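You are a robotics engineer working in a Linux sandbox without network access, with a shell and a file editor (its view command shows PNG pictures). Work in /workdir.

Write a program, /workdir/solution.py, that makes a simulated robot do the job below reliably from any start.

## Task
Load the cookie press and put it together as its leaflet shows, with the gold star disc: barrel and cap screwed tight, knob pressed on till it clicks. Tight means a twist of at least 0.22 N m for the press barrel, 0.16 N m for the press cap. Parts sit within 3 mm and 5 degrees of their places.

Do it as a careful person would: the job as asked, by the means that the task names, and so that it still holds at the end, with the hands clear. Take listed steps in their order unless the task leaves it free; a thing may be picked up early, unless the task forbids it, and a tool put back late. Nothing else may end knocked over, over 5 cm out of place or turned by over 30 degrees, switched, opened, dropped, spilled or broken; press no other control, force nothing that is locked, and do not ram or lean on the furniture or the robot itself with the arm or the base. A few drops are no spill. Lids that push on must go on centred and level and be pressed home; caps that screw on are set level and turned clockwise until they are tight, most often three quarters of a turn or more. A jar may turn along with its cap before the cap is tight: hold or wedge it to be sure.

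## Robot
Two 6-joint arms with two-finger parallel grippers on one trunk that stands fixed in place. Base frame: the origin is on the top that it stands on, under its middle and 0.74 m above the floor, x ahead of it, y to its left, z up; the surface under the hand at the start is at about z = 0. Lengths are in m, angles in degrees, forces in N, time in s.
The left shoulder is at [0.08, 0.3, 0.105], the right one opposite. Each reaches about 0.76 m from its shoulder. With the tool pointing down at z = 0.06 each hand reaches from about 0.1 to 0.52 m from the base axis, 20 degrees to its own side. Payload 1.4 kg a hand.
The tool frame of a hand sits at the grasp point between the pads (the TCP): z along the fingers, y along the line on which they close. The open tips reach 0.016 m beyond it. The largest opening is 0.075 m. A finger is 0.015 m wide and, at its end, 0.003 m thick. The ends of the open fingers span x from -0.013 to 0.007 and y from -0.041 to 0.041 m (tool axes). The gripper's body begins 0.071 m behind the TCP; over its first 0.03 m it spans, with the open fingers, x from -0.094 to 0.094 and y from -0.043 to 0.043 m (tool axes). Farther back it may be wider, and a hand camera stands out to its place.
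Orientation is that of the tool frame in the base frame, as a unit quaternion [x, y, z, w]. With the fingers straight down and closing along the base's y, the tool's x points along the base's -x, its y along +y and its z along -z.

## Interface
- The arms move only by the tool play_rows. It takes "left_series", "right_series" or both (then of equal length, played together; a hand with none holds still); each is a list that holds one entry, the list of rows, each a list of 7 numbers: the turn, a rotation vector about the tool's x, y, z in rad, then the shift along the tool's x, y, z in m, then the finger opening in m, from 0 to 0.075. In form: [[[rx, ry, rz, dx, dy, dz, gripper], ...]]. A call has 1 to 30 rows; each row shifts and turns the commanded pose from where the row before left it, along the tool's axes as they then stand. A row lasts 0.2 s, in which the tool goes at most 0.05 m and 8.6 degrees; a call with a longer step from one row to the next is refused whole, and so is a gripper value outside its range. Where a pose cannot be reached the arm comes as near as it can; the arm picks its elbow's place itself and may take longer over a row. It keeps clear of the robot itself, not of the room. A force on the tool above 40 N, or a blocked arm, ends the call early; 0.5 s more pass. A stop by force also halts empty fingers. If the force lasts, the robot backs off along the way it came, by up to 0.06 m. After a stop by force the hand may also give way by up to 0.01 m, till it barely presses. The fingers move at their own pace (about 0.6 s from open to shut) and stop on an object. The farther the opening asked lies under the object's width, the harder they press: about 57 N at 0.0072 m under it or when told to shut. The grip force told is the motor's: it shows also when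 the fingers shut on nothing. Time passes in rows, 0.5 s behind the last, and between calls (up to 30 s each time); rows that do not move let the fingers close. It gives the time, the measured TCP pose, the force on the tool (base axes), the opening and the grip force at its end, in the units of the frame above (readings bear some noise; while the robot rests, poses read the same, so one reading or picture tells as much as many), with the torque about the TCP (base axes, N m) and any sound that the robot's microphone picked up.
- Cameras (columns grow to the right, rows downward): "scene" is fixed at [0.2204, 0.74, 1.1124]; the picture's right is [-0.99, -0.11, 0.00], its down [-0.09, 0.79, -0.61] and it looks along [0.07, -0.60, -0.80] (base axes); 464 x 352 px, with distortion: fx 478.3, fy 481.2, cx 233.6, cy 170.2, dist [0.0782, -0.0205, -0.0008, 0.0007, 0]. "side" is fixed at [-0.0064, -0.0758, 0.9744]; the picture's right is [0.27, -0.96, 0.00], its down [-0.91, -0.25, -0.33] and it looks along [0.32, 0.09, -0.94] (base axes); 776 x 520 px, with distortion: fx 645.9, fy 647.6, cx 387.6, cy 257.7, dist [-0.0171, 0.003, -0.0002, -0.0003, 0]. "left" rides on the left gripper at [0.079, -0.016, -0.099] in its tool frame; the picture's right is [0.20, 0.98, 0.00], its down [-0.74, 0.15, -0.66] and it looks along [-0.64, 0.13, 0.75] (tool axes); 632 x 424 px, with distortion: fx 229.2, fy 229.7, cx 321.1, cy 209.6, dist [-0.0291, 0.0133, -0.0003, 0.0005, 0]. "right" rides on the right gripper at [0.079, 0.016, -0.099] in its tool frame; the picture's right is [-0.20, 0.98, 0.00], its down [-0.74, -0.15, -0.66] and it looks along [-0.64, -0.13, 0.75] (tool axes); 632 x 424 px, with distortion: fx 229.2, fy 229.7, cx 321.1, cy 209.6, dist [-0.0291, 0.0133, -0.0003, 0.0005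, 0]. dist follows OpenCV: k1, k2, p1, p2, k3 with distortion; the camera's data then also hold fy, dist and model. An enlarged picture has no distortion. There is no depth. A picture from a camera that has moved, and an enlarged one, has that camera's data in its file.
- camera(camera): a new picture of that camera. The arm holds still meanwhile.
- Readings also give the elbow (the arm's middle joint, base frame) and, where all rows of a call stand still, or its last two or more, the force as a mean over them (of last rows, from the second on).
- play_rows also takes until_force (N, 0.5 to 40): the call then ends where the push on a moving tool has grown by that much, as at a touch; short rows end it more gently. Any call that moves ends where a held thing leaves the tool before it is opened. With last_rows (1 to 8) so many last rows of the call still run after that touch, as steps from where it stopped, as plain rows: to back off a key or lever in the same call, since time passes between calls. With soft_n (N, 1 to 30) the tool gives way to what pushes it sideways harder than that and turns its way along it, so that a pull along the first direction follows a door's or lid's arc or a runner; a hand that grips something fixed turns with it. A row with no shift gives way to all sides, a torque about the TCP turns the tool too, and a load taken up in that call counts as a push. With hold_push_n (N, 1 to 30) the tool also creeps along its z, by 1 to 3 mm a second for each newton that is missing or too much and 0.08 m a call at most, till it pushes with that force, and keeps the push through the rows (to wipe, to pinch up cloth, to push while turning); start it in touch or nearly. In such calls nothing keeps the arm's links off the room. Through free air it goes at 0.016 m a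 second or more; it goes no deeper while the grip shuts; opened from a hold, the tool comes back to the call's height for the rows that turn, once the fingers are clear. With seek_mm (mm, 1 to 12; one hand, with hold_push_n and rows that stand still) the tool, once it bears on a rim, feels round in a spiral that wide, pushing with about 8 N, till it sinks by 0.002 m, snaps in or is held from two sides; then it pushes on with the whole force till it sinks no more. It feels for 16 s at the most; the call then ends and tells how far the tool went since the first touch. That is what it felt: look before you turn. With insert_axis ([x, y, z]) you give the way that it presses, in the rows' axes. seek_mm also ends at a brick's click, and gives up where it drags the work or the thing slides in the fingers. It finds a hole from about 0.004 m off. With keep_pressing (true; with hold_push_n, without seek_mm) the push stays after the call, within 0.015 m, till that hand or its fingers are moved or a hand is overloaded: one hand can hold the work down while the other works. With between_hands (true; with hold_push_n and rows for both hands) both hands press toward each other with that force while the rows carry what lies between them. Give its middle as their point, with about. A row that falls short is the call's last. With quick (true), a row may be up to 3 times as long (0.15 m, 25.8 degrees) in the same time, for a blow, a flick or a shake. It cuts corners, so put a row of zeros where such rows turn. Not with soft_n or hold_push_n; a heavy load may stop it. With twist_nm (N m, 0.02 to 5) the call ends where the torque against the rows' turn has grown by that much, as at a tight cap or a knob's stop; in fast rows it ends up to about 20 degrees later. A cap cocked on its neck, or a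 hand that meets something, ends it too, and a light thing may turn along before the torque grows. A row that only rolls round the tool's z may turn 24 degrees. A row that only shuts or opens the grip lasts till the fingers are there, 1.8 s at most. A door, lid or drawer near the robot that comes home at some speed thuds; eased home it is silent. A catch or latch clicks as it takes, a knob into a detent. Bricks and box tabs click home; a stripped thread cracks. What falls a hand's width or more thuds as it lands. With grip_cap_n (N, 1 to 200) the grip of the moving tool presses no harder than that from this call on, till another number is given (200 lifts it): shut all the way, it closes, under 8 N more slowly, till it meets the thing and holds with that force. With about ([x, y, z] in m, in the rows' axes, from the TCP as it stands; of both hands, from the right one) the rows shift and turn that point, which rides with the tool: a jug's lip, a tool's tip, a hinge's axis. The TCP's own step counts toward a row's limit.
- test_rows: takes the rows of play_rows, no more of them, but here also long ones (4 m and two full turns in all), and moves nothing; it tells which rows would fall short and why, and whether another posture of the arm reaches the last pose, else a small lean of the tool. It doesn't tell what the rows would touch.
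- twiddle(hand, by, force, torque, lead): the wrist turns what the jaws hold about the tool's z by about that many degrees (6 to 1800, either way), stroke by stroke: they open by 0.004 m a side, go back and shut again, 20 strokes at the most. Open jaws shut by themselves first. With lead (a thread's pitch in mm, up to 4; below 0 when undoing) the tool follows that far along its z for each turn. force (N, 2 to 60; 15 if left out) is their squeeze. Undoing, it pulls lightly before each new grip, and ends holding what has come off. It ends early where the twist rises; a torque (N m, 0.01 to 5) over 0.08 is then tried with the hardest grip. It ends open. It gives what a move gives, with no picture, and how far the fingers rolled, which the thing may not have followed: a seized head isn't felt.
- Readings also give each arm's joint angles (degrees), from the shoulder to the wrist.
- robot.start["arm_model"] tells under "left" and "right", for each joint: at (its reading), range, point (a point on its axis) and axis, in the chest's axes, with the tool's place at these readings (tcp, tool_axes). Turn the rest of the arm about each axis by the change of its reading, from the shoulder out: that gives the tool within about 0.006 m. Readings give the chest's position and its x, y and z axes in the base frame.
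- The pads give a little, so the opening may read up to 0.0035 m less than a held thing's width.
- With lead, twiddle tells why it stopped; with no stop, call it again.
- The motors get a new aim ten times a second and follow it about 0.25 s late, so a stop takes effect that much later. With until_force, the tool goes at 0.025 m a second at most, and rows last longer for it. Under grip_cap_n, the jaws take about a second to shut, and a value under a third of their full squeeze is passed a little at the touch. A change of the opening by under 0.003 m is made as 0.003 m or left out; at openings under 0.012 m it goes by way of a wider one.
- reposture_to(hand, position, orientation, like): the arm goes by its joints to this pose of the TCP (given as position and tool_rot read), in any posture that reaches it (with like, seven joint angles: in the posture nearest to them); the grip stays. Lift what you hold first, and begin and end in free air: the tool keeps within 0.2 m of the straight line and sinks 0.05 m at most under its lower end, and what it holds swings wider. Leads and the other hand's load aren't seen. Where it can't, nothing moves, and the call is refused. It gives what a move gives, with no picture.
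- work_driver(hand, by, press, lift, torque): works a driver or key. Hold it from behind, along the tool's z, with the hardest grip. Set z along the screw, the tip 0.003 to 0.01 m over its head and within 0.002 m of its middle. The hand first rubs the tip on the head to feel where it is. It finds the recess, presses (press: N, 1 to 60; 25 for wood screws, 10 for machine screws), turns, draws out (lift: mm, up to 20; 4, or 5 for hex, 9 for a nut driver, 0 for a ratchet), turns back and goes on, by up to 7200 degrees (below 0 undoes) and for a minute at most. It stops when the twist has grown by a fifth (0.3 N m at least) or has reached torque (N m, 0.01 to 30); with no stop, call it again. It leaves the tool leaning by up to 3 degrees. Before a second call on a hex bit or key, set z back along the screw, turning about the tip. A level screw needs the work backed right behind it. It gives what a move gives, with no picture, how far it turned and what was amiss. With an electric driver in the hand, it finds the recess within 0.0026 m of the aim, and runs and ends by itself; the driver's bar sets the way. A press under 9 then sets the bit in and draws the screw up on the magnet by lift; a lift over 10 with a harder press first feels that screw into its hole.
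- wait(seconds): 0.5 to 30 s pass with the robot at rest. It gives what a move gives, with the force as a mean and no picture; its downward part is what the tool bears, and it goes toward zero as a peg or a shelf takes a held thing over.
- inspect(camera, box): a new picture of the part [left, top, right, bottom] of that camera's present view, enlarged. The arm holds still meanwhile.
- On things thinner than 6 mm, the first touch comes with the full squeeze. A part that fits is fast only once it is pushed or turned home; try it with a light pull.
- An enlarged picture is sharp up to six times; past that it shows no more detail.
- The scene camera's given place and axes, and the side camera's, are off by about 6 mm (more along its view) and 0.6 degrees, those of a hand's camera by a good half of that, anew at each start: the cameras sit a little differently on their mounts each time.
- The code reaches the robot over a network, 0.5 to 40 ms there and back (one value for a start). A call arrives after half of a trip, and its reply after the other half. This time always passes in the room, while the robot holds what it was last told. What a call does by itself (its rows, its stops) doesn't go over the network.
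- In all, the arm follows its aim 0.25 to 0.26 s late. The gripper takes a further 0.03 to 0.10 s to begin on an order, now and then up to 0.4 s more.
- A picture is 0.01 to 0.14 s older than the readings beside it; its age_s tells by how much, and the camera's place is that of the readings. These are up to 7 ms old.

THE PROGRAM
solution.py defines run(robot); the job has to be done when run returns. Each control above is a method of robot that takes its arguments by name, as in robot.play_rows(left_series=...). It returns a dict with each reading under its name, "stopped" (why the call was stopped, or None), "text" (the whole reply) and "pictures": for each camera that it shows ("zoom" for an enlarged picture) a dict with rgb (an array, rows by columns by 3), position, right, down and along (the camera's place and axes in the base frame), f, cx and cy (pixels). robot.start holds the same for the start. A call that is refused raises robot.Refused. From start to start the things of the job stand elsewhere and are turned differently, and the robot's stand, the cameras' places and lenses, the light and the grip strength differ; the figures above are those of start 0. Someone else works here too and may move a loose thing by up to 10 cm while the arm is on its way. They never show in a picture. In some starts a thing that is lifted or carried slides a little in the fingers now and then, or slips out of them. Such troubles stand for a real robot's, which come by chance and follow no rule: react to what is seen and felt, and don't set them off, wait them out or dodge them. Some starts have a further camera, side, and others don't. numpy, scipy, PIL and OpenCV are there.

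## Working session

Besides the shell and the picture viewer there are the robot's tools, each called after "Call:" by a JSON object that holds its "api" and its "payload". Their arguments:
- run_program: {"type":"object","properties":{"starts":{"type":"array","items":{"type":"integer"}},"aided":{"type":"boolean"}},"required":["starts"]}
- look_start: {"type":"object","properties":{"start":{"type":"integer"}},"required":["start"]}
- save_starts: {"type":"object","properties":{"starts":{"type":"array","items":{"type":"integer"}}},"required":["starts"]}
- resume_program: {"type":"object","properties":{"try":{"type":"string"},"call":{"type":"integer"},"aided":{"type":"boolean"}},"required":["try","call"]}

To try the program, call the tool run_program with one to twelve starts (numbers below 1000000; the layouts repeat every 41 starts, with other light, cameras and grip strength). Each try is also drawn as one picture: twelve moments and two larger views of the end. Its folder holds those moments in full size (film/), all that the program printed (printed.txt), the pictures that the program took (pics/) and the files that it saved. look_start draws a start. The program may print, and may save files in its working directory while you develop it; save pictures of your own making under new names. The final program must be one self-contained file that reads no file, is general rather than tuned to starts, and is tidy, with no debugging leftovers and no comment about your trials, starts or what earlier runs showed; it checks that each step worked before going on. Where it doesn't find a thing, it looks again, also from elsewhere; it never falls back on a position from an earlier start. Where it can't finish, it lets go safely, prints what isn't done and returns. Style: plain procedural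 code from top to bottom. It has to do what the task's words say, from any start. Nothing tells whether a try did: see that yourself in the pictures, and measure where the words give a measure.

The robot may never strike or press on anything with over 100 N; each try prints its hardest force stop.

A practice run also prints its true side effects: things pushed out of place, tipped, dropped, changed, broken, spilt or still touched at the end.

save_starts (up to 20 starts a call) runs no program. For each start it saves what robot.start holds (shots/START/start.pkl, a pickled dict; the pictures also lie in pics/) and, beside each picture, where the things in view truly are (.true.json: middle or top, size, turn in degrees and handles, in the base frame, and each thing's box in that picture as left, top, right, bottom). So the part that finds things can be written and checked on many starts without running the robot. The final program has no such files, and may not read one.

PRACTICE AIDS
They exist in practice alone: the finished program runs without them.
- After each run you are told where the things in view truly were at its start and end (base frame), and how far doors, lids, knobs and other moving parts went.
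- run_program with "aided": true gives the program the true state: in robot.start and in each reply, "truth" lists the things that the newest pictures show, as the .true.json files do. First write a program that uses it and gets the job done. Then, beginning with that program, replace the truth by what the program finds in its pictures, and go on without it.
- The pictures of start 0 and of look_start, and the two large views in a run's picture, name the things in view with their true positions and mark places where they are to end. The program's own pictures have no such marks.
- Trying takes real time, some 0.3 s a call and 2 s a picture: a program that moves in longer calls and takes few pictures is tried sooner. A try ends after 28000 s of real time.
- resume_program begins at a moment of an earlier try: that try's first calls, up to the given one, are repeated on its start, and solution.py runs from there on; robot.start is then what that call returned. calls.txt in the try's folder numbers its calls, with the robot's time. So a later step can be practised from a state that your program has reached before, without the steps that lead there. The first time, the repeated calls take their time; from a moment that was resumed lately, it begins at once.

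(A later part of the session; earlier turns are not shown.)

```bash
cd /workdir && cat src/e_act.py
```

```text
# ---------------------------------------------------------------- picking up and putting down

# For each part: the heights at which it may be gripped, its width there, and the squeeze in N.
GRIPS = {
    "gold disc": ((8.5, 10), 45.6, 20),
    "barrel": ((92, 80, 68), 47.3, 60),
    "brown dough": ((20, 22, 15), 39, 20),
    "cream dough": ((20, 22, 15), 39, 20),
    "pink dough": ((20, 22, 15), 39, 20),
    "plunger": ((58, 48, 32), 11, 30),
    "cap": ((12, 14, 4), 56.9, 60),
    "collar": ((12, 14), 26, 20),
    "knob": ((20, 22, 24, 17), 38, 50),
}
SOFT = ("brown dough", "cream dough", "pink dough")  # these are squashed by 4 mm and no more
EITHER_WAY_UP = (*SOFT, "gold disc", "collar")
PAD = 8.0          # from the tool's origin to the middle of the pads
STAND_OFF = 45.0   # how far back the hand stands to look before and after it grips
ROLLS = np.arange(0.0, 360.0, 10.0)
# With a positive lean the camera sees past the held part's side, down to where it is to go.
FITTING_LEANS = np.array([10, 17, 24, 31, 38, 45])
ALL_LEANS = np.r_[-66, -59, -52, -45, -38, -30, -20, -10, 0, FITTING_LEANS, 52, 60, 68]
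SIDEWAYS_LEANS = np.outer([-1, 1], [75, 90, 105, 120, 128, 134, 139, 144, 150]).ravel()


def opening_for(name):
    return min(75.0, GRIPS[name][1] + 18)


def grasp_poses(height, leans):
    """The tool in a part's frame, with the pads at this height and leaning about their line."""
    return shift(height * Z) @ spin(Y, 180.0 - leans) @ shift(-PAD * Z)


def posture_costs(hand, stages, gap):
    """What it costs to pass through these tool poses, listed stage by stage; infinite if it can't."""
    joints = joints_for(hand, np.array(stages))
    slack = np.minimum(joint_room(joints), np.nan_to_num(joints[..., 2]) - 30).min(axis=0)
    costs = np.full(slack.shape, np.inf)
    usable = slack > 4
    if usable.any():
        joints = joints[:, usable]
        room = room_around(hand, joints, gap).min(axis=0)
        awkward = ((joints[0] - [0, 20, 90, 55, 0, 0]) / [120, 70, 90, 110, 70, 130]) ** 2
        costs[usable] = np.where(room.min(axis=-1) > 0, np.exp(-room / 6).sum(axis=-1) / 2
                                 + 8 / slack[usable] + awkward.sum(axis=-1), np.inf)
    return costs


def plan_grasp(name, goal_stages, goal_costs, leans):
    """The best hand, pose and grasp for taking a part to one of these goals, or None."""
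    poses = [shift(max(-lowest_point(name, places[name]), 0) * Z) @ places[name]]
    if name in EITHER_WAY_UP:
        poses.append(poses[0] @ shift(LENGTH[name] * Z) @ spin(X, 180))
        poses = [pose for pose in poses if axis_of(pose)[2] > -0.5]
    poses = np.concatenate([pose @ spin(Z, ROLLS) for pose in poses])
    best, plan = np.inf, None
    for hand in job["free"]:
        for rank, height in enumerate(GRIPS[name][0]):
            grasps = grasp_poses(height, leans)
            tools = poses @ grasps[:, None]
            picks = posture_costs(hand, [tools, tools @ shift(-STAND_OFF * Z), shift(STAND_OFF * Z) @ tools],
                                  opening_for(name))
            picks += 6 * tools[..., 2, 1] ** 2 + job["failures"] * job["random"].uniform(0, 1.5, picks.shape)
            possible = np.isfinite(picks).any(axis=1)
            if possible.any():
                grasps, picks = grasps[possible], picks[possible]
                stages = [goals @ grasps[:, None] for goals in goal_stages]
                puts = posture_costs(hand, [*stages, stages[0] @ shift(-STAND_OFF * Z)], opening_for(name))
                puts += goal_costs + 6 * stages[0][..., 2, 1] ** 2
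                costs = picks.min(axis=1) + puts.min(axis=1) + ((leans[possible].clip(-70, 70) - 22) / 40) ** 2 + rank
                k = costs.argmin()
                if costs[k] < best:
                    best, plan = costs[k], (hand, poses[picks[k].argmin()], grasps[k])
    print("  plan", name, plan and (plan[0], joints_for(plan[0], plan[1] @ plan[2]).round().tolist(), round(atan(plan[2][0, 2], -plan[2][2, 2])), round(origin(plan[2], PAD)[2])), round(best, 1))  # DEV
    return plan


def nearest_like(pose, reference):
    """The same pose of a round part, rolled about its axis to be as near the reference as can be."""
    return shift(origin(pose)) @ swing(axis_of(reference), axis_of(pose)) @ shift(-origin(reference)) @ reference


def search(name):
    """Find a part again: from where the busy hand is, then from the views over the table."""
    last = origin(places.get(name, tool_pose(job["busy"]))) * [1, 1, 0]
    if name != "foot":
        places.pop(name, None)
    views = [(hand, posture(hand, view)) for hand in job["free"] for view in VIEWS + FURTHER_VIEWS]
    eyes = [true_links(hand, joints)[3] @ MOUNT[hand] @ spin(X, 20) for hand, joints in views]
    order = np.argsort([angle_between(axis_of(eye), last - origin(eye)) + norm(last - origin(eye)) / 8
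                        for eye in eyes])
    best, best_rating = None, 0.0
    for hand, joints in [(job["busy"], None)] + [views[k] for k in order]:
        if joints is not None:
            if clearance(hand, joints, arms[hand]["gap"]) < 15:
                continue
            travel(hand, joints)
        for pose, rating in detect(without_leaflet(overview(hand)), name):
            if rating > best_rating and is_resting(name, pose) and not is_taken(name, pose):
                best, best_rating = pose, rating
        if best_rating > 0.62:
            break
    if best is None:
        raise Trouble(f"the {name} is nowhere to be seen")
    places[name] = best
    print("  found", name, origin(best), axis_of(best), round(best_rating, 2))  # DEV


def look_at_held(hand, spread):
    """Measure how the part sits in the fingers; it is trouble if it no longer does."""
    name, grasp = arms[hand]["held"]
    tool, width = tool_pose(hand), GRIPS[name][1]
    if abs(arms[hand]["gap"] + 1.5 - width) < 4.5:
        picture = close_up(hand, origin(tool @ grasp, LENGTH[name] / 2), np.hypot(RADIUS[name], LENGTH[name] / 2) + 10)
        if name in SOFT:
            picture["eye"] = tool @ np.diag([1, width / (arms[hand]["gap"] + 0.7), 1, 1]) @ inv(tool) @ picture["eye"]
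        for distance, angle in (spread, (5, 12)):
            pose, rating = fit_shape(picture, alone(name), tool @ grasp, (distance, angle))
            if rating < 0.55 or norm(origin(inv(tool) @ pose) - origin(grasp)) > 1: print("  held", name, round(rating, 2), origin(inv(tool) @ pose), axis_of(inv(tool) @ pose), "was", origin(grasp), "gap %.1f" % arms[hand]["gap"])  # DEV
            if rating > 0.5:
                arms[hand]["held"] = name, nearest_like(inv(tool) @ pose, grasp)
                return held_pose(hand)
    raise Trouble(f"the {name} is not in the fingers")


def held_pose(hand):
    return tool_pose(hand) @ arms[hand]["held"][1]


def grip(hand, name):
    set_fingers(hand, GRIPS[name][1] - 4 if name in SOFT else 0, GRIPS[name][2])
    arms[hand]["held"] = name, inv(tool_pose(hand)) @ places.pop(name)


def take(name, hand, pose, grasp):
    """Grip a part as planned; False if it is no longer where the plan had it."""
    travel(hand, joints_for(hand, pose @ grasp @ shift(-STAND_OFF * Z)))
    set_fingers(hand, opening_for(name))
    for spread, distance in (((4, 6), 24), ((2, 3), 0)):
        seen, rating = look_closely(hand, alone(name), pose, spread)
        print("  see", name, round(rating, 2), origin(seen) - origin(pose), round(angle_between(axis_of(seen), axis_of(pose)), 1))  # DEV
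        if rating < 0.48:
            draw_back(hand, 25)
            search(name)
            return False
        places[name] = seen = nearest_like(seen, pose)
        if norm(origin(seen) - origin(pose)) > 12 or angle_between(axis_of(seen), axis_of(pose)) > 12:
            return False
        pose = seen
        slide(hand, pose @ grasp @ shift(-distance * Z), 1.0 + distance / 24, 6)
    grip(hand, name)
    return True


def lift(hand):
    slide(hand, shift(STAND_OFF * Z) @ tool_pose(hand), 5)
    look_at_held(hand, (2, 5))


def draw_back(hand, distance=STAND_OFF):
    slide(hand, tool_pose(hand) @ shift(-distance * Z), 5)
    zero_strain(hand)


def release(hand):
    name = arms[hand]["held"][0]
    heights, width, force = GRIPS[name]
    relax(hand)
    places[name], arms[hand]["held"] = held_pose(hand), None
    set_fingers(hand, width + 3, force)
    set_fingers(hand, opening_for(name))
    if name in SOFT and arms[hand]["gap"] < width + 4:  # the tips have caught inside the barrel
        set_fingers(hand, width - 4, force)
        slide(hand, shift(6 * Z) @ tool_pose(hand), 2)
        set_fingers(hand, opening_for(name))


def lower(hand, start, depth):
    """Go gently straight down from a pose, by this much or till it bears; how far it got."""
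    depths = np.linspace(0, depth, int(depth / 2) + 2)[1:]
    for first in range(0, len(depths), 3):
        some = depths[first:first + 3]
        stopped = drive(hand, joints_for(hand, shift(-some[:, None] * Z) @ start), 3)
        if stopped:
            raise Trouble(f"the {hand} hand was stopped on its way down: {stopped}")
        reached = origin(start)[2] - origin(tool_pose(hand))[2]
        if some[-1] - reached > 6:
            break
    print("  lower %.1f" % depth, origin(tool_pose(hand)) - origin(start), load_at(hand, origin(start)))  # DEV
    return reached


def free_spots(name, near):
    """For each hand, a few places on the bare table with room about them; what it costs to use them."""
    spots = np.array([(x, y, 5.0) for x in range(160, 480, 20) for y in range(-420, 440, 20)])
    room = room_at(spots) - RADIUS[name]
    costs = 6 * np.exp(-room / 25) + norm(spots - near, axis=1) / 300
    costs += 6 * np.exp(-(norm(spots - origin(places["foot"]), axis=1) / 110) ** 2)
    costs[(room < 12) | (spots[:, 0] < 260) & (abs(abs(spots[:, 1]) - 300) < 120)] = np.inf
    reach = {hand: ((norm(spots - base_of(hand), axis=1) - 320) / 120) ** 2 for hand in HANDS}
    chosen = {}
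    for count, hand in enumerate(job["free"], 1):
        own = costs + (np.maximum(reach[hand], reach["right"]) if name == "knob" else reach[hand])
        for k in np.argsort(own):
            if len(chosen) < 5 * count and all(norm(spots[k] - spots[other]) > 60 for other in chosen):
                chosen[k] = own[k]
    return spots[list(chosen)] * [1, 1, 0], np.array(list(chosen.values()))


def table_goals(name, pose, upright):
    """Poses for a part on free spots, upright or lying so that it can be stood up next; their costs."""
    spots, costs = free_spots(name, origin(pose))
    tilts = (0,) if upright else (-82, 82, -101, 101) if name == "knob" else (-92, 92)
    turns = np.concatenate([spin(Z, ROLLS[::1 if upright else 2]) @ spin(Y, tilt) for tilt in tilts])
    turns = turns @ shift(-LENGTH[name] / 2 * Z)
    goals = shift(spots)[:, None] @ shift(-lowest_point(name, turns)[:, None] * Z) @ turns
    costs = costs[:, None] - 10 * axis_of(turns)[:, 2]
    if not upright:
        grasps = spin(Z, [0, 180]) @ grasp_poses(GRIPS[name][0][0], np.array([-52, 52]))[:, None]
        tools = goals @ grasps.reshape(-1, 1, 1, 4, 4)
        costs = costs + np.min([posture_costs(hand, [tools, tools @ shift(-STAND_OFF * Z)], opening_for(name))
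                                for hand in job["free"]], axis=(0, 1)).clip(0, 20)
    return goals.reshape(-1, 4, 4), costs.ravel()


def carry(hand, stages, costs):
    """Bring the held part to the first stage of the best of these goals; the index of that goal."""
    name, grasp = arms[hand]["held"]
    tools = [poses @ inv(grasp) for poses in stages]
    arms[hand]["held"] = None
    costs = costs + posture_costs(hand, [*tools, tools[1] @ shift(-STAND_OFF * Z)], opening_for(name))
    arms[hand]["held"] = name, grasp
    best = np.argmin(costs + 6 * tools[1][:, 2, 1] ** 2)
    if np.isinf(costs[best]):
        raise Trouble(f"the {hand} hand has no way to set the {name} down")
    travel(hand, joints_for(hand, tools[0][best]))
    return best


def put_down(hand):
    """Set the held part down on a free spot of the table, and see where it has come to rest."""
    name = arms[hand]["held"][0]
    goals, costs = map(np.concatenate, zip(*(table_goals(name, held_pose(hand), upright) for upright in (True, False))))
    goal = goals[carry(hand, [shift(STAND_OFF * Z) @ goals, shift(2 * Z) @ goals], costs)]
    look_at_held(hand, (2, 4))
    start = shift(6 * Z) @ goal @ inv(arms[hand]["held"][1])
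    slide(hand, start, 2, 8)
    lower(hand, start, 12)
    release(hand)
    draw_back(hand)
    places[name], rating = look_closely(hand, alone(name), places[name], (4, 8))
    print("  stood", name, round(rating, 2), origin(places[name]), axis_of(places[name]))  # DEV
    if rating < 0.55:
        search(name)


def stand_up(name):
    """Move a part to a free spot: upright or, where one grasp can't do that, on its side."""
    for upright, leans in ((True, ALL_LEANS), (False, SIDEWAYS_LEANS)):
        goals, costs = table_goals(name, places[name], upright)
        plan = plan_grasp(name, [shift(2 * Z) @ goals, shift(STAND_OFF * Z) @ goals], costs, leans)
        if plan:
            if take(name, *plan):
                lift(plan[0])
                put_down(plan[0])
            return
    raise Trouble(f"no hand can take the {name}")
```

```bash
cd /workdir && cat src/f_build.py
```

```text
# ---------------------------------------------------------------- building the press

LIFT = 19.0  # the plunger is held this far off the dough while the knob is pressed on
FOOT, MOUTH, CAP, COLLAR, ROD = ("foot", 0), ("mouth", 117), ("cap", 119), ("collar", 135), ("rod", 148)
# The leaflet's steps: the height of each part's seat, the height at which it first meets the
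# press, and the pieces of the press that it is aimed by.
STEPS = {
    "gold disc": (20, 34, (FOOT,)),
    "barrel": (24, 34, (FOOT,)),
    "brown dough": (24, 129, (MOUTH,)),
    "cream dough": (48, 129, (MOUTH,)),
    "pink dough": (72, 129, (MOUTH,)),
    "plunger": (96, 129, (MOUTH,)),
    "cap": (119, 179, (MOUTH, ROD)),
    "collar": (135, 179, (CAP, ROD)),
    "knob": (168, 179 + LIFT, (CAP, COLLAR, ("rod", 148 + LIFT))),
}
DROPPED_IN = ("gold disc", *SOFT)        # the fingers can't follow these into the bore
TWISTS = {"barrel": 0.22, "cap": 0.16}   # N m
THREAD = 6.0                             # a screwed part first rests this far above its seat


def set_press(pose):
    for name, height in job["stack"].items():
        places[name] = shift(origin(pose) + height * Z)


def picture_of_press(hand, shape, spread):
    low, high, radius = extent(shape)
    size = np.hypot(radius, (high - low) / 2) + 2 * spread + 4
    picture = close_up(hand, origin(places["foot"], (low + high) / 2), size)
    if picture is None:
        raise Trouble("the press is out of view")
    if arms[hand]["held"]:
        rings = [(r * cos(turn), r * sin(turn), z)
                 for r, z, edge in SECTIONS[arms[hand]["held"][0]] for turn in range(0, 360, 20)]
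        cover(picture, apply(held_pose(hand), np.array(rings)))
    return picture


def look_at_press(hand, shape, spread, least=0.38):
    """Measure the pose of the press from some pieces of it; a rod among them has the last word."""
    picture, high = picture_of_press(hand, shape, spread), extent(shape)[1]
    press, rating = fit_shape(picture, shape, places["foot"], (spread, 0.7))
    print("  press", shape[0][0], round(rating, 2), origin(press), np.degrees(axis_of(press)[:2]))  # DEV
    if rating < least:
        raise Trouble("the press is not where it was")
    set_press(shift(origin(press, high) - high * Z))
    if shape[-1][0] == "rod":
        expected = press
        for spread, widths in (((2.0, 0.3), (12, 8, 5)), ((0.8, 0.3), (3, 2))):
            press = polish(picture, shape[-1:], press, expected, spread, widths)[0]
    return press


def aim(hand, name, level, tolerance, spread, beyond=0.0):
    """Bring the held part over the axis of the press, or so far beyond it as the camera sees it."""
    shape = STEPS[name][2]
    top = extent(shape)[1]
    for _ in range(6):
        held = look_at_held(hand, (1, 1.5))
        press = look_at_press(hand, shape, spread, 0.3 if name == "barrel" else 0.38)
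        axis = unit(axis_of(press) + Z)
        away = unit((origin(held) - origin(eye_pose(hand))) * [1, 1, 0])
        target = origin(press, top) + (level - top) * axis + beyond * away
        error, tilt = target - origin(held), angle_between(axis_of(held), axis)
        print("  aim", level, error, round(tilt, 2))  # DEV
        goal = shift(target) @ swing(axis_of(held), axis) @ shift(-origin(held)) @ tool_pose(hand)
        if norm(error[:2]) < tolerance and abs(error[2]) < 2 * tolerance and tilt < tolerance:
            break
        slide(hand, goal, 0.8 * tolerance)
        spread = 1.5
    return goal


def stages_for(name):
    """The poses that a part passes through over the press, for each way round that it may be."""
    seat, mouth = STEPS[name][:2]
    lowest = mouth + 3 if name in DROPPED_IN else seat + (LIFT if name == "knob" else 2)
    goals = shift(origin(places["foot"], lowest)) @ spin(Z, ROLLS)
    turned = [goals @ spin(Z, -80)] if name in TWISTS else []
    return [shift((mouth + 22 - lowest) * Z) @ goals, goals, *turned]


def plan_fitting(name):
    """A grasp with which a part can go straight onto the press, or None."""
    if name not in places:
        search(name)
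    upward = axis_of(places[name])[2]
    if (abs(upward) if name in EITHER_WAY_UP else upward) < 0.75:
        return None
    hovers, goals, *turned = stages_for(name)
    return plan_grasp(name, [goals, hovers, *turned], 0, FITTING_LEANS)


def take_for_fitting(name):
    """Grip a part so that it can be fitted, standing it up first if need be; the hand."""
    for _ in range(7):
        plan = plan_fitting(name)
        if plan is None:
            stand_up(name)
        elif take(name, *plan):
            return plan[0]
    raise Trouble(f"the {name} could not be picked up")


def finger_reach(hand):
    """The height, on the held part's axis, of the lowest corner of the fingers."""
    tips = np.array([(x, 0, 16) for x in (-7, 7)])
    return apply(inv(arms[hand]["held"][1]), tips)[:, 2].min()


def set_on(name):
    """Fetch a part and lower it into or onto the press; the hand, which still holds it."""
    seat, mouth, shape = STEPS[name]
    hand = take_for_fitting(name)
    lift(hand)
    carry(hand, stages_for(name)[:2], 0)
    aim(hand, name, mouth + 14, 2.0, 4)
    for beyond in (0.0, 0.0, -1.3, 1.3, -2.6, 2.6):
        level = mouth + 3 + max(-finger_reach(hand), 0)
        start = aim(hand, name, level, 1.2 if name in DROPPED_IN else 0.9, 1.5, beyond)
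        if name in DROPPED_IN:
            way, further = level - mouth - (3.5 if name in SOFT else 1.5) + finger_reach(hand), 0
        else:
            way, further = level - seat - THREAD * (name in TWISTS) - LIFT * (name == "knob"), 4
        is_in = lower(hand, start, way + further) > way - 5
        if name == "barrel":
            held = look_at_held(hand, (1, 1.5))
            is_in = origin(inv(look_at_press(hand, shape, 1.0, 0)) @ held)[2] < mouth - 2
        if is_in:
            return hand
        slide(hand, shift(3 * Z) @ start, 3)
    raise Trouble(f"the {name} won't go in")


def shows_hole(picture, press):
    """Whether the dark hole in the foot shows, which the disc would cover."""
    ring = apply(press, np.array([(13 * cos(turn), 13 * sin(turn), 24) for turn in range(0, 360, 10)]))
    reddish, bluish, level = np.median(arms[picture["hand"]]["wood"], axis=0)
    red = np.median(pixel_values(colour_logs(picture)[0], project(picture, ring), 0))
    print("  hole %.2f" % (red - level - reddish))  # DEV
    return red < level + reddish - 0.7


def height_over_seat(hand, name):
    """How far a part stands above its seat on the press; infinite if it isn't seen there."""
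    part = ((name, STEPS[name][0]),)
    rest = tuple(piece for piece in job["stack"].items() if piece[0] != name)
    picture = picture_of_press(hand, rest + part, 2)
    press = fit_shape(picture, rest + part, places["foot"], (3, 0.7))[0]
    offsets = np.array([(0, y, z) for y in np.arange(-2, 2.1, 0.5) for z in np.arange(-8, 8.1, 0.5)])
    poses, width = press @ shift(offsets), max(picture["focal"] / 300, 1.2)
    below, above = (rate_poses(picture, rest + part, poses, width, 1.5, pieces) for pieces in (rest, part))
    print("  height", name, origin(press), "rest %.2f %.2f" % (below.max(), np.median(below)), offsets[below.argmax()][1:], "part %.2f %.2f" % (above.max(), np.median(above)), offsets[above.argmax()][1:])  # DEV
    if above.max() < 0.45 or name == "gold disc" and shows_hole(picture, press):
        return np.inf
    return (offsets[above.argmax()] - offsets[below.argmax()])[2]


def is_seated(hand, name):
    """Whether a part that has left the fingers is in its place; else note if it lies askew on top."""
    seat, mouth = STEPS[name][:2]
    places.pop(name, None)
    if -4.5 < height_over_seat(hand, name) < 4.5 + THREAD * (name in TWISTS):
        return True
    top = min(mouth, 179)
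    guesses = places["foot"] @ shift(np.linspace(max(seat + 8, top - 40), top, 5)[:, None] * Z)
    picture = close_up(hand, origin(guesses[2], LENGTH[name] / 2), LENGTH[name] / 2 + 55)
    if picture:
        pose, rating = fit_shape(picture, alone(name), guesses, (6, 15))
        print("  askew", name, round(rating, 2), origin(pose), axis_of(pose), has_paint(picture, name, pose))  # DEV
        if rating > 0.62 and has_paint(picture, name, pose) > 0.3 and origin(pose)[2] > seat + 6:
            places[name] = pose
    return False


def add_to_press(name):
    job["stack"][name] = STEPS[name][0]
    set_press(places["foot"])


def fit_loose(name):
    """Set a part in. If it isn't seen in its seat, it may have ended up elsewhere."""
    hand = set_on(name)
    release(hand)
    draw_back(hand)
    if not is_seated(hand, name) and (name in places or attempt(search, name)):
        raise Trouble(f"the {name} is not in its seat")
    add_to_press(name)


# ---------------------------------------------------------------- screwing

def arc(hand, tool, centre, way, push):
    """Commands that carry the tool round an upright axis, pushing down, as far as there is room."""
    turns = spin(Z, way * np.arange(0.0, 131, 5))
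    path = joints_for(hand, shift(centre) @ turns @ shift(-centre) @ tool)
    least = np.clip(joint_room(path[0]) - 0.5, -1, 3)
    path = path[np.cumprod(joint_room(path) > least) > 0]
    if len(path) == 0:
        raise Trouble(f"the {hand} arm has no room to turn")
    body = len(UPPER_BALLS) + len(FORE_BALLS) + len(WRIST_BALLS) + len(PALM_BALLS) + 1
    room = room_around(hand, path, 75)[:, :body].min(axis=1)
    commands = np.array([pushing(hand, joints, centre, -push * Z) for joints in path])
    usable = (joint_room(commands) > least) & (room > min(room[0] - 1, 0))
    return commands[:max(np.cumprod(usable).sum(), 1)]


def turn_stroke(hand, push, enough):
    """Turn the held part clockwise till the arm's reach ends, the twist is enough or the foot
    starts to wander; the twist reached. The push keeps the foot from turning along."""
    centre = origin(tool_pose(hand), PAD)
    path = arc(hand, tool_pose(hand), centre, -1, push)
    twists = [0.0]
    while len(path):
        count = 4 if twists[-1] < 0.12 else 2
        stopped = drive(hand, path[:count], 6)
        if stopped == "out of reach":
            break
        if stopped:
            raise Trouble(f"the turn was stopped: {stopped}")
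        path, pads = path[count:], origin(tool_pose(hand), PAD)
        twists.append((job["reply"][hand + "_wrist_torque"][2] - load_at(hand, pads)[5] - 0.05) / 2)
        if min(twists[-2:]) > enough or twists[-1] > enough + 0.15 or norm((pads - centre)[:2]) > 9:
            break
    print("  stroke", push, len(path), np.array(twists[1:]), origin(tool_pose(hand), PAD) - centre)  # DEV
    return max(min(twists[-2:]), twists[-1] - 0.15)


def regrip(hand, name, grasp):
    """Swing the open hand back round a part on the press and grip it anew."""
    top = origin(places[name], LENGTH[name])
    upright = nearest_like(shift(top - LENGTH[name] * Z), tool_pose(hand) @ inv(grasp))
    back = arc(hand, upright @ grasp, top, 1, 0)
    drive(hand, back[:max(len(back) - 1, 1)], 10)
    zero_strain(hand)
    pose, rating = look_closely(hand, alone(name), upright, (2, 2))
    print("  regrip", round(rating, 2), origin(pose))  # DEV
    if rating < 0.45:
        raise Trouble(f"the {name} is not where it was let go")
    bottom = origin(pose, LENGTH[name]) - LENGTH[name] * Z
    set_press(shift([*bottom[:2], origin(places["foot"])[2]]))
    places[name] = nearest_like(shift(bottom), tool_pose(hand) @ inv(grasp))
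    slide(hand, places[name] @ grasp, 1)
    grip(hand, name)
    relax(hand)


def fit_screwed(name):
    """Set a part on, unless it is on already, and turn it stroke by stroke till it is tight."""
    hand = take_for_fitting(name) if name in job["stack"] else set_on(name)
    job["stack"][name] = STEPS[name][0]
    grasp, push, enough = inv(arms[hand]["held"][1]), 18, TWISTS[name] + 0.14
    for stroke in range(14):
        twist = turn_stroke(hand, push, enough)
        release(hand)
        set_fingers(hand, 75)
        if twist > TWISTS[name] + 0.04 or stroke > 5:
            set_press(shift([*origin(places[name], LENGTH[name])[:2], origin(places["foot"])[2]]))
            if height_over_seat(hand, name) < 2.6:
                if twist > enough or push >= 26 and twist > TWISTS[name] + 0.04:
                    draw_back(hand)
                    return
                push = min(push + 4, 30)
        regrip(hand, name, grasp)
    raise Trouble(f"the {name} does not get tight")
```

```bash
cd /workdir && cat src/g_knob.py src/h_run.py src/x_dev.py src/y_run.py; cat feas2.py; cat mk.sh ed.py
```

```text
# ---------------------------------------------------------------- the knob

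PINCH_HEIGHT, PIN_HEIGHT = 158.5, 178.0


def best_approach(hand, height, leans, rises):
    """The easiest pose, in the frame of the press, to take hold of its axis at this height."""
    grasps = (spin(Z, ROLLS) @ grasp_poses(height, np.array(leans))[:, None]).reshape(-1, 4, 4)
    tools = places["foot"] @ grasps
    stages = [shift(rise * Z) @ tools @ shift(-back * Z) for rise in rises for back in (0, STAND_OFF)]
    costs = posture_costs(hand, stages, 36) + job["failures"] * job["random"].uniform(0, 1, len(tools))
    if np.isinf(costs.min()):
        raise Trouble(f"the {hand} hand can't get at the press")
    return grasps[costs.argmin()]


def close_in(hand, grasp, shape, width, force):
    """Bring the fingers to a pose in the frame of the press, looking on the way, and shut them."""
    for distance in (22, 0):
        look_at_press(hand, shape, 3)
        slide(hand, places["foot"] @ grasp @ shift(-distance * Z), 1.0, 6)
    set_fingers(hand, 0, force)
    if not -4 < arms[hand]["gap"] - width < 4:
        raise Trouble(f"the plunger is not in the {hand} hand's fingers")


def hold_plunger_up(pinch):
    """The right hand lifts the plunger by its pin, and the left pinches the rod above the collar."""
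    pin = best_approach("right", PIN_HEIGHT, (24, 31, 38, 45, 52), (0, LIFT))
    arms["left"]["post"] = joints_for("left", places["foot"] @ pinch @ shift(-STAND_OFF * Z))
    travel("left", arms["left"]["post"])
    set_fingers("left", 36)
    travel("right", joints_for("right", places["foot"] @ pin @ shift(-STAND_OFF * Z)))
    set_fingers("right", 30)
    close_in("right", pin, (CAP, COLLAR, ROD), 7.5, 30)
    slide("right", shift(LIFT * Z) @ tool_pose("right"), 1.0, 5)
    close_in("left", pinch, (CAP,), 10.8, 200)
    relax("left")
    arms["left"]["post"], job["free"] = arms["left"]["joints"], ("right",)
    job["stack"]["plunger"] += LIFT
    set_press(places["foot"])
    relax("right")
    set_fingers("right", 30)
    draw_back("right")


def let_go_of_rod():
    relax("left")
    set_fingers("left", 36)
    arms["left"]["post"], job["free"] = posture("left", PARKED), HANDS
    job["stack"]["plunger"] = STEPS["plunger"][0]
    draw_back("left")


def press_home(hand):
    """Push the held knob down, harder and harder, till it is heard to click."""
    joints, point = arms[hand]["joints"], origin(held_pose(hand))
    for force in range(4, 40, 3):
        stopped = drive(hand, [pushing(hand, joints, point, -force * Z)], 3)
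        if any(sound in str(job["reply"].get("heard")) for sound in ("snap", "click")):
            print("  click at", force, load_at(hand, point))  # DEV
            relax(hand)
            return
        if stopped:
            break
    raise Trouble("the knob did not click")


def fit_knob(name):
    """Pressing the knob on would crush the dough, so the left hand takes the push off the plunger."""
    for _ in range(6):
        pinch = best_approach("left", PINCH_HEIGHT, (82, 90), (0,))
        if name not in places:
            search(name)
        arms["left"]["post"], job["free"] = joints_for("left", places["foot"] @ pinch), ("right",)
        is_ready = origin(places[name])[2] < 100 and plan_fitting(name) is not None
        if is_ready:
            break
        arms["left"]["post"], job["free"] = posture("left", PARKED), HANDS
        stand_up(name)
    else:
        raise Trouble("the right hand can't get at the knob")
    hold_plunger_up(pinch)
    press_home(set_on(name))
    job["stack"][name] = STEPS[name][0]
    let_go_of_rod()
    lower("right", tool_pose("right"), LIFT)
    release("right")
    draw_back("right")
    if not abs(height_over_seat("right", name)) < 3.5:
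        print("the knob clicked, but is not seen at its height")


# ---------------------------------------------------------------- the job

def get_clear(hand, name):
    """Open the fingers and draw back or, with the part still in them, lift it off the press."""
    relax(hand)
    if arms[hand]["held"] and name not in job["stack"] and attempt(look_at_held, hand, (3, 8)):
        seat, mouth = STEPS[name][:2]
        bottom = origin(inv(places["foot"]) @ held_pose(hand))
        if name in TWISTS and norm(bottom[:2]) < 5 and bottom[2] < seat + THREAD + 2:
            add_to_press(name)  # its thread has caught, and it would take the press along
        else:
            if is_at_press(hand) and bottom[2] < mouth + 15:
                slide(hand, shift((mouth + 22 - bottom[2]) * Z) @ tool_pose(hand), 5)
            return
    arms[hand]["held"] = None
    set_fingers(hand, max(opening_for(name), arms[hand]["opening"]))
    if clearance(hand, arms[hand]["joints"], arms[hand]["gap"]) < 20:
        draw_back(hand)


def is_at_press(hand):
    return norm((origin(tool_pose(hand)) - origin(places["foot"]))[:2]) < 80


def find_press():
    search("foot")
    set_press(places["foot"])


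def check_press(hand):
    """Make sure of where the press stands, and search for it if it has been moved."""
    shape = (CAP,) if "cap" in job["stack"] else (MOUTH,) if "barrel" in job["stack"] else (FOOT,)
    if attempt(look_at_press, hand, shape, 5):
        return True
    find_press()
    return False


def visit_press(hand):
    for _ in range(2):
        view = best_approach(hand, extent(tuple(job["stack"].items()))[1] + 10, (17, 24, 31, 38), (0,))
        travel(hand, joints_for(hand, places["foot"] @ view @ shift(-STAND_OFF * Z)))
        if check_press(hand):
            return
    raise Trouble("the press is lost from sight")


def recover(name):
    """After trouble, get back to empty hands and see what has become of the press and the part."""
    hand = job["busy"]
    was_at_press = is_at_press(hand)
    attempt(get_clear, hand, name)
    if job["free"] != HANDS:
        attempt(let_go_of_rod)
    if arms[hand]["held"]:
        put_down(hand)
    if was_at_press:
        visit_press(hand)
        if name not in places and is_seated(hand, name):
            add_to_press(name)
            if name == "knob":  # it sits on the pin, but has not clicked
                del job["stack"][name]


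def fit(name):
    """Do one step of the leaflet, trying again after trouble; whether it is done."""
    step = fit_knob if name == "knob" else fit_screwed if name in TWISTS else fit_loose
    for job["failures"] in range(6):
        if not any(arms[hand]["held"] for hand in HANDS) and attempt(step, name):
            return True
        attempt(recover, name)
        if name in job["stack"] and name not in TWISTS:
            return True
    return False


def let_go(hand):
    """Lower what the hand holds till it bears on something, and open the fingers."""
    relax(hand)
    lower(hand, tool_pose(hand), max(lowest_point(arms[hand]["held"][0], held_pose(hand)), 0) + 4)
    release(hand)
    draw_back(hand)


def park(hand):
    if arms[hand]["held"]:
        attempt(let_go, hand)
    job["busy"], arms[hand]["post"] = hand, posture(hand, PARKED)
    travel(hand, arms[hand]["post"])


def run(robot):
    begin(robot)
    to_do = list(STEPS)
    if attempt(survey) and ("foot" in places or attempt(find_press)):
        set_press(places["foot"])
        mark("surveyed")  # DEV
        while to_do and fit(to_do[0]):
            mark(to_do[0])  # DEV
            to_do.pop(0)
    for hand in sorted(HANDS, key=lambda hand: hand != job["busy"]):
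        attempt(park, hand)
    print("not done: " + ", ".join(to_do) if to_do else "the cookie press is loaded and put together")


# ---- development only
import pickle, time, traceback
np.set_printoptions(precision=2, suppress=True, linewidth=200)
LOG = {"pics": [], "plays": [], "marks": []}
CALLS = [0]
import builtins
DEVLOG = open('dev.txt', 'w')
def print(*a):
    builtins.print(*a, file=DEVLOG, flush=True)
    if not str(a[0]).startswith((' ', '==')): builtins.print('[%d]' % CALLS[0], *a)
class Spy:
    def __init__(s, r): s.r = r; s.start = r.start; s.Refused = r.Refused
    def __getattr__(s, k):
        f = getattr(s.r, k)
        def g(**kw):
            CALLS[0] += 1; r = f(**kw)
            if k == 'inspect':
                z = r['pictures']['zoom']; h = kw['camera']
                LOG['pics'].append(dict(call=CALLS[0], hand=h, box=kw['box'], q=arms[h]['joints'], gap=arms[h]['gap'], f=z['f'], cx=z['cx'], cy=z['cy'], tag=job.get('tag'), foot=places.get('foot'), held=arms[h]['held'], by=[f.name for f in traceback.extract_stack()[-7:-1]]))
            else:
                LOG['plays'].append((CALLS[0], k, kw, {a: b for a, b in r.items() if a != 'pictures'}))
                if r.get('stopped') or r.get('heard') or 'short' in r.get('text', '') and k != 'test_rows': print('  [%d] %s | %s' % (CALLS[0], r.get('stopped'), notes(r)))
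            return r
        return g
def mark(tag):
    job['tag'] = tag
    st = pickle.dumps(({k: v for k, v in job.items() if k not in ('robot', 'reply')}, arms, places))
    LOG['marks'].append((CALLS[0], tag, st)); print('== call', CALLS[0], tag, 'cpu %.0f' % time.process_time())
def dump(): pickle.dump(LOG, open('log.pkl', 'wb'))
def restore(robot, run, tag):
    L = pickle.load(open('/workdir/runs/%s/log.pkl' % run, 'rb')); c, _, st = [m for m in L['marks'] if m[1] == tag][-1]
    j, a, p = pickle.loads(st); begin(Spy(robot)); job.update(j); [arms[h].update(a[h]) for h in HANDS]; places.update(p); job['stack'] = dict(job['stack']); CALLS[0] = c; take_readings(robot.start)
def show(hand, tag=''):
    r = job['reply']; T = tool_pose(hand)
    print('   ', tag, 'tcp', origin(T).round(1), 'Fz', r[hand + '_ft_force'][2], 'Mz', r[hand + '_wrist_torque'][2], 'load', load_at(hand, origin(T, PAD)), notes(r))
def peek(point, half=22, cam='scene'):
    p = job['robot'].r.start['pictures'].get(cam) if 'pictures' in job['robot'].r.start else None
    c = dict(scene=([220.4, 740, 1112.4], [-0.99, -0.11, 0], [-0.09, 0.79, -0.61], [0.07, -0.6, -0.8], 479, 233.6, 170.2), side=([-6.4, -75.8, 974.4], [.27, -.96, 0], [-.91, -.25, -.33], [.32, .09, -.94], 646, 387.6, 257.7))[cam]
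    d = np.array(point) - c[0]; z = d @ c[3]; u, v = c[5] + c[4] * (d @ c[1]) / z, c[6] + c[4] * (d @ c[2]) / z
    CALLS[0] += 1; z = job['robot'].r.inspect(camera=cam, box=[int(u - 1.4 * half), int(v - half), int(u + 1.4 * half), int(v + half)])['pictures']['zoom']
    cv2.imwrite('peek%04d.png' % CALLS[0], z['rgb'][:, :, ::-1])
def notes(r): return ' / '.join(l for l in r['text'].split('\n') if not l.startswith(('time:', 'left_', 'right_', 'chest')) and 'joints allow' not in l)[:260]
real_run = run
def run(robot):
    try: real_run(Spy(robot))
    except Exception: print(traceback.format_exc()[-700:])
    mark('end'); dump()
from feas import *
import off
POSE={**pickle.load(open('my/pose_a.pk','rb')),**pickle.load(open('my/pose_b.pk','rb'))}
TILTS={'barrel':(92,92,85,98),'knob':(0,0,180,94,62),'plunger':(0,0,20),'brown dough':(0,25),'cream dough':(0,25),'pink dough':(0,25),'cap':(0,),'collar':(0,),'gold disc':(0,)}
def setup(n,name):
    full(n); order=list(STEPS)
    for k in LOOKS:
        if (n,k) in POSE and k!='foot': places[k]=POSE[n,k][0]
    for k in order[:order.index(name)]: job['stack'][k]=STEPS[k][0]
    set_press(places['foot'])
def knob():
    log=[]
    for _ in range(4):
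        try: pinch=best_approach('left',PINCH_HEIGHT,(82,90),(0,))
        except Trouble: return log+['NOPINCH']
        arms['left']['post'],job['free']=joints_for('left',places['foot']@pinch),('right',)
        ok=plan_fitting('knob') is not None
        if ok:
            try: best_approach("right", PIN_HEIGHT, (24, 31, 38, 45, 52), (0, LIFT))
            except Trouble: return log+['NOPIN']
        arms['left']['post'],job['free']=posture('left',PARKED),HANDS
        if ok: return log+['fit']
        l=move('knob'); log.append(l)
        if l=='NONE': return log
    return log+['LOOP']
def move(name):
    for upright, leans in ((True, ALL_LEANS), (False, SIDEWAYS_LEANS)):
        goals,costs=table_goals(name,places[name],upright); st=[shift(2*Z)@goals,shift(STAND_OFF*Z)@goals]
        plan=plan_grasp(name,st,costs,leans)
        if plan: break
    else: return 'NONE'
    hand,pose,grasp=plan; keep=places.pop(name)
    goals, costs = map(np.concatenate, zip(*(table_goals(name, pose, u) for u in (True, False))))
    tools=[shift(h*Z)@goals@grasp for h in (STAND_OFF,2)]
    c=costs+posture_costs(hand,[*tools,tools[1]@shift(-STAND_OFF*Z)],opening_for(name))+6*tools[1][:,2,1]**2
    g=goals[c.argmin()]
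    if name=='knob' and abs(axis_of(g)[2])<0.5:
        a=unit(axis_of(g)*[1,1,0]); g=shift(origin(g,20)*[1,1,0]+19*Z)@swing(Z,a)@shift(-20*Z)
    places[name]=g; return (hand[0],round(atan(grasp[0,2],-grasp[2,2])),origin(g).round().astype(int)[:2].tolist(),round(float(axis_of(g)[2]),1))
def chain(name):
    if name=='knob': return knob()
    log=[]
    for _ in range(4):
        if plan_fitting(name): return log+['fit']
        log.append(move(name))
        if log[-1]=='NONE': return log
    return log+['LOOP']
def rest(name,xy,tilt,yaw):
    P=shift([*xy,0])@spin(Z,yaw)@spin(Y,tilt)@shift(-LENGTH[name]/2*Z); P=shift(-lowest_point(name,P)*Z)@P
    pts=origin(P[None].repeat(3,0))+np.array([[.15],[.5],[.85]])*LENGTH[name]*axis_of(P)
    if min(box_distance(b,-BOARD,BOARD,pts*[1,1,0]).min() for b in job['boards'])<8: P=shift(10*Z)@P; pts=pts+10*Z
    return P,pts
if __name__=='__main__':
    mode,names=sys.argv[1],sys.argv[2].split(','); rnd=np.random.default_rng(int(sys.argv[5]) if len(sys.argv)>5 else 0)
    for name in (list(STEPS) if names==['all'] else names):
        bad=0; moves=0; t=time.time()
        for n in range(int(sys.argv[3]),int(sys.argv[4])):
            setup(n,name)
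            if name not in places: continue
            xy=origin(places[name],LENGTH[name]/2)[:2]; tilt=angle_between(axis_of(places[name]),Z)
            if mode!='true':
                places.pop(name); B=job['boards'][0 if 'dough' in name or 'disc' in name else -1]
                for _ in range(300):
                    p=origin(B)[:2]+rnd.uniform(-1,1,2)*((170,150) if 'dough' in name else (190,190)) if mode=='any' else xy
                    tilt=rnd.choice(TILTS[name]); P,pts=rest(name,p,tilt,rnd.uniform(0,360))
                    bs=job['boards']; job['boards']=[]; ok=room_at(pts).min()>RADIUS[name]+15; job['boards']=bs
                    if ok and pts[:,0].min()>118 and pts[:,0].max()<origin(job['leaflet'])[0]+30: break
                places[name]=P; xy=origin(P,LENGTH[name]/2)[:2]
            l=chain(name); moves+=len(l)-1
            if l[-1]!='fit' or len(l)>3: bad+=1; print('  ',n,name,xy.round(),round(tilt),axis_of(P if mode!='true' else np.eye(4)).round(1),l)
        print(name,'bad',bad,'moves',moves,'%.0fs'%(time.time()-t))
cat src/[a-w]_*.py src/x_dev.py ${1:-src/y_run.py} > solution.py; python3 -m py_compile solution.py
import re
def sub(f,a,b,n=1):
    s=open('src/'+f).read(); assert s.count(a)>=1,(f,a); assert n==0 or s.count(a)==n,(f,a,s.count(a)); open('src/'+f,'w').write(s.replace(a,b))
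def fun(f,name,new):
    """replace a whole top-level function"""
    s=open('src/'+f).read(); m=re.search(r'^def %s\(.*?(?=^\S|\Z)'%name,s,re.S|re.M) ; 
    m=re.search(r'^def %s\([^\n]*\n(?:(?:[ \t][^\n]*)?\n)*'%name,s,re.M); assert m,(f,name)
    tail=m.group(0)[len(m.group(0).rstrip('\n')):]
    open('src/'+f,'w').write(s[:m.start()]+((new.strip('\n')+tail) if new.strip() else '')+s[m.end():])
```

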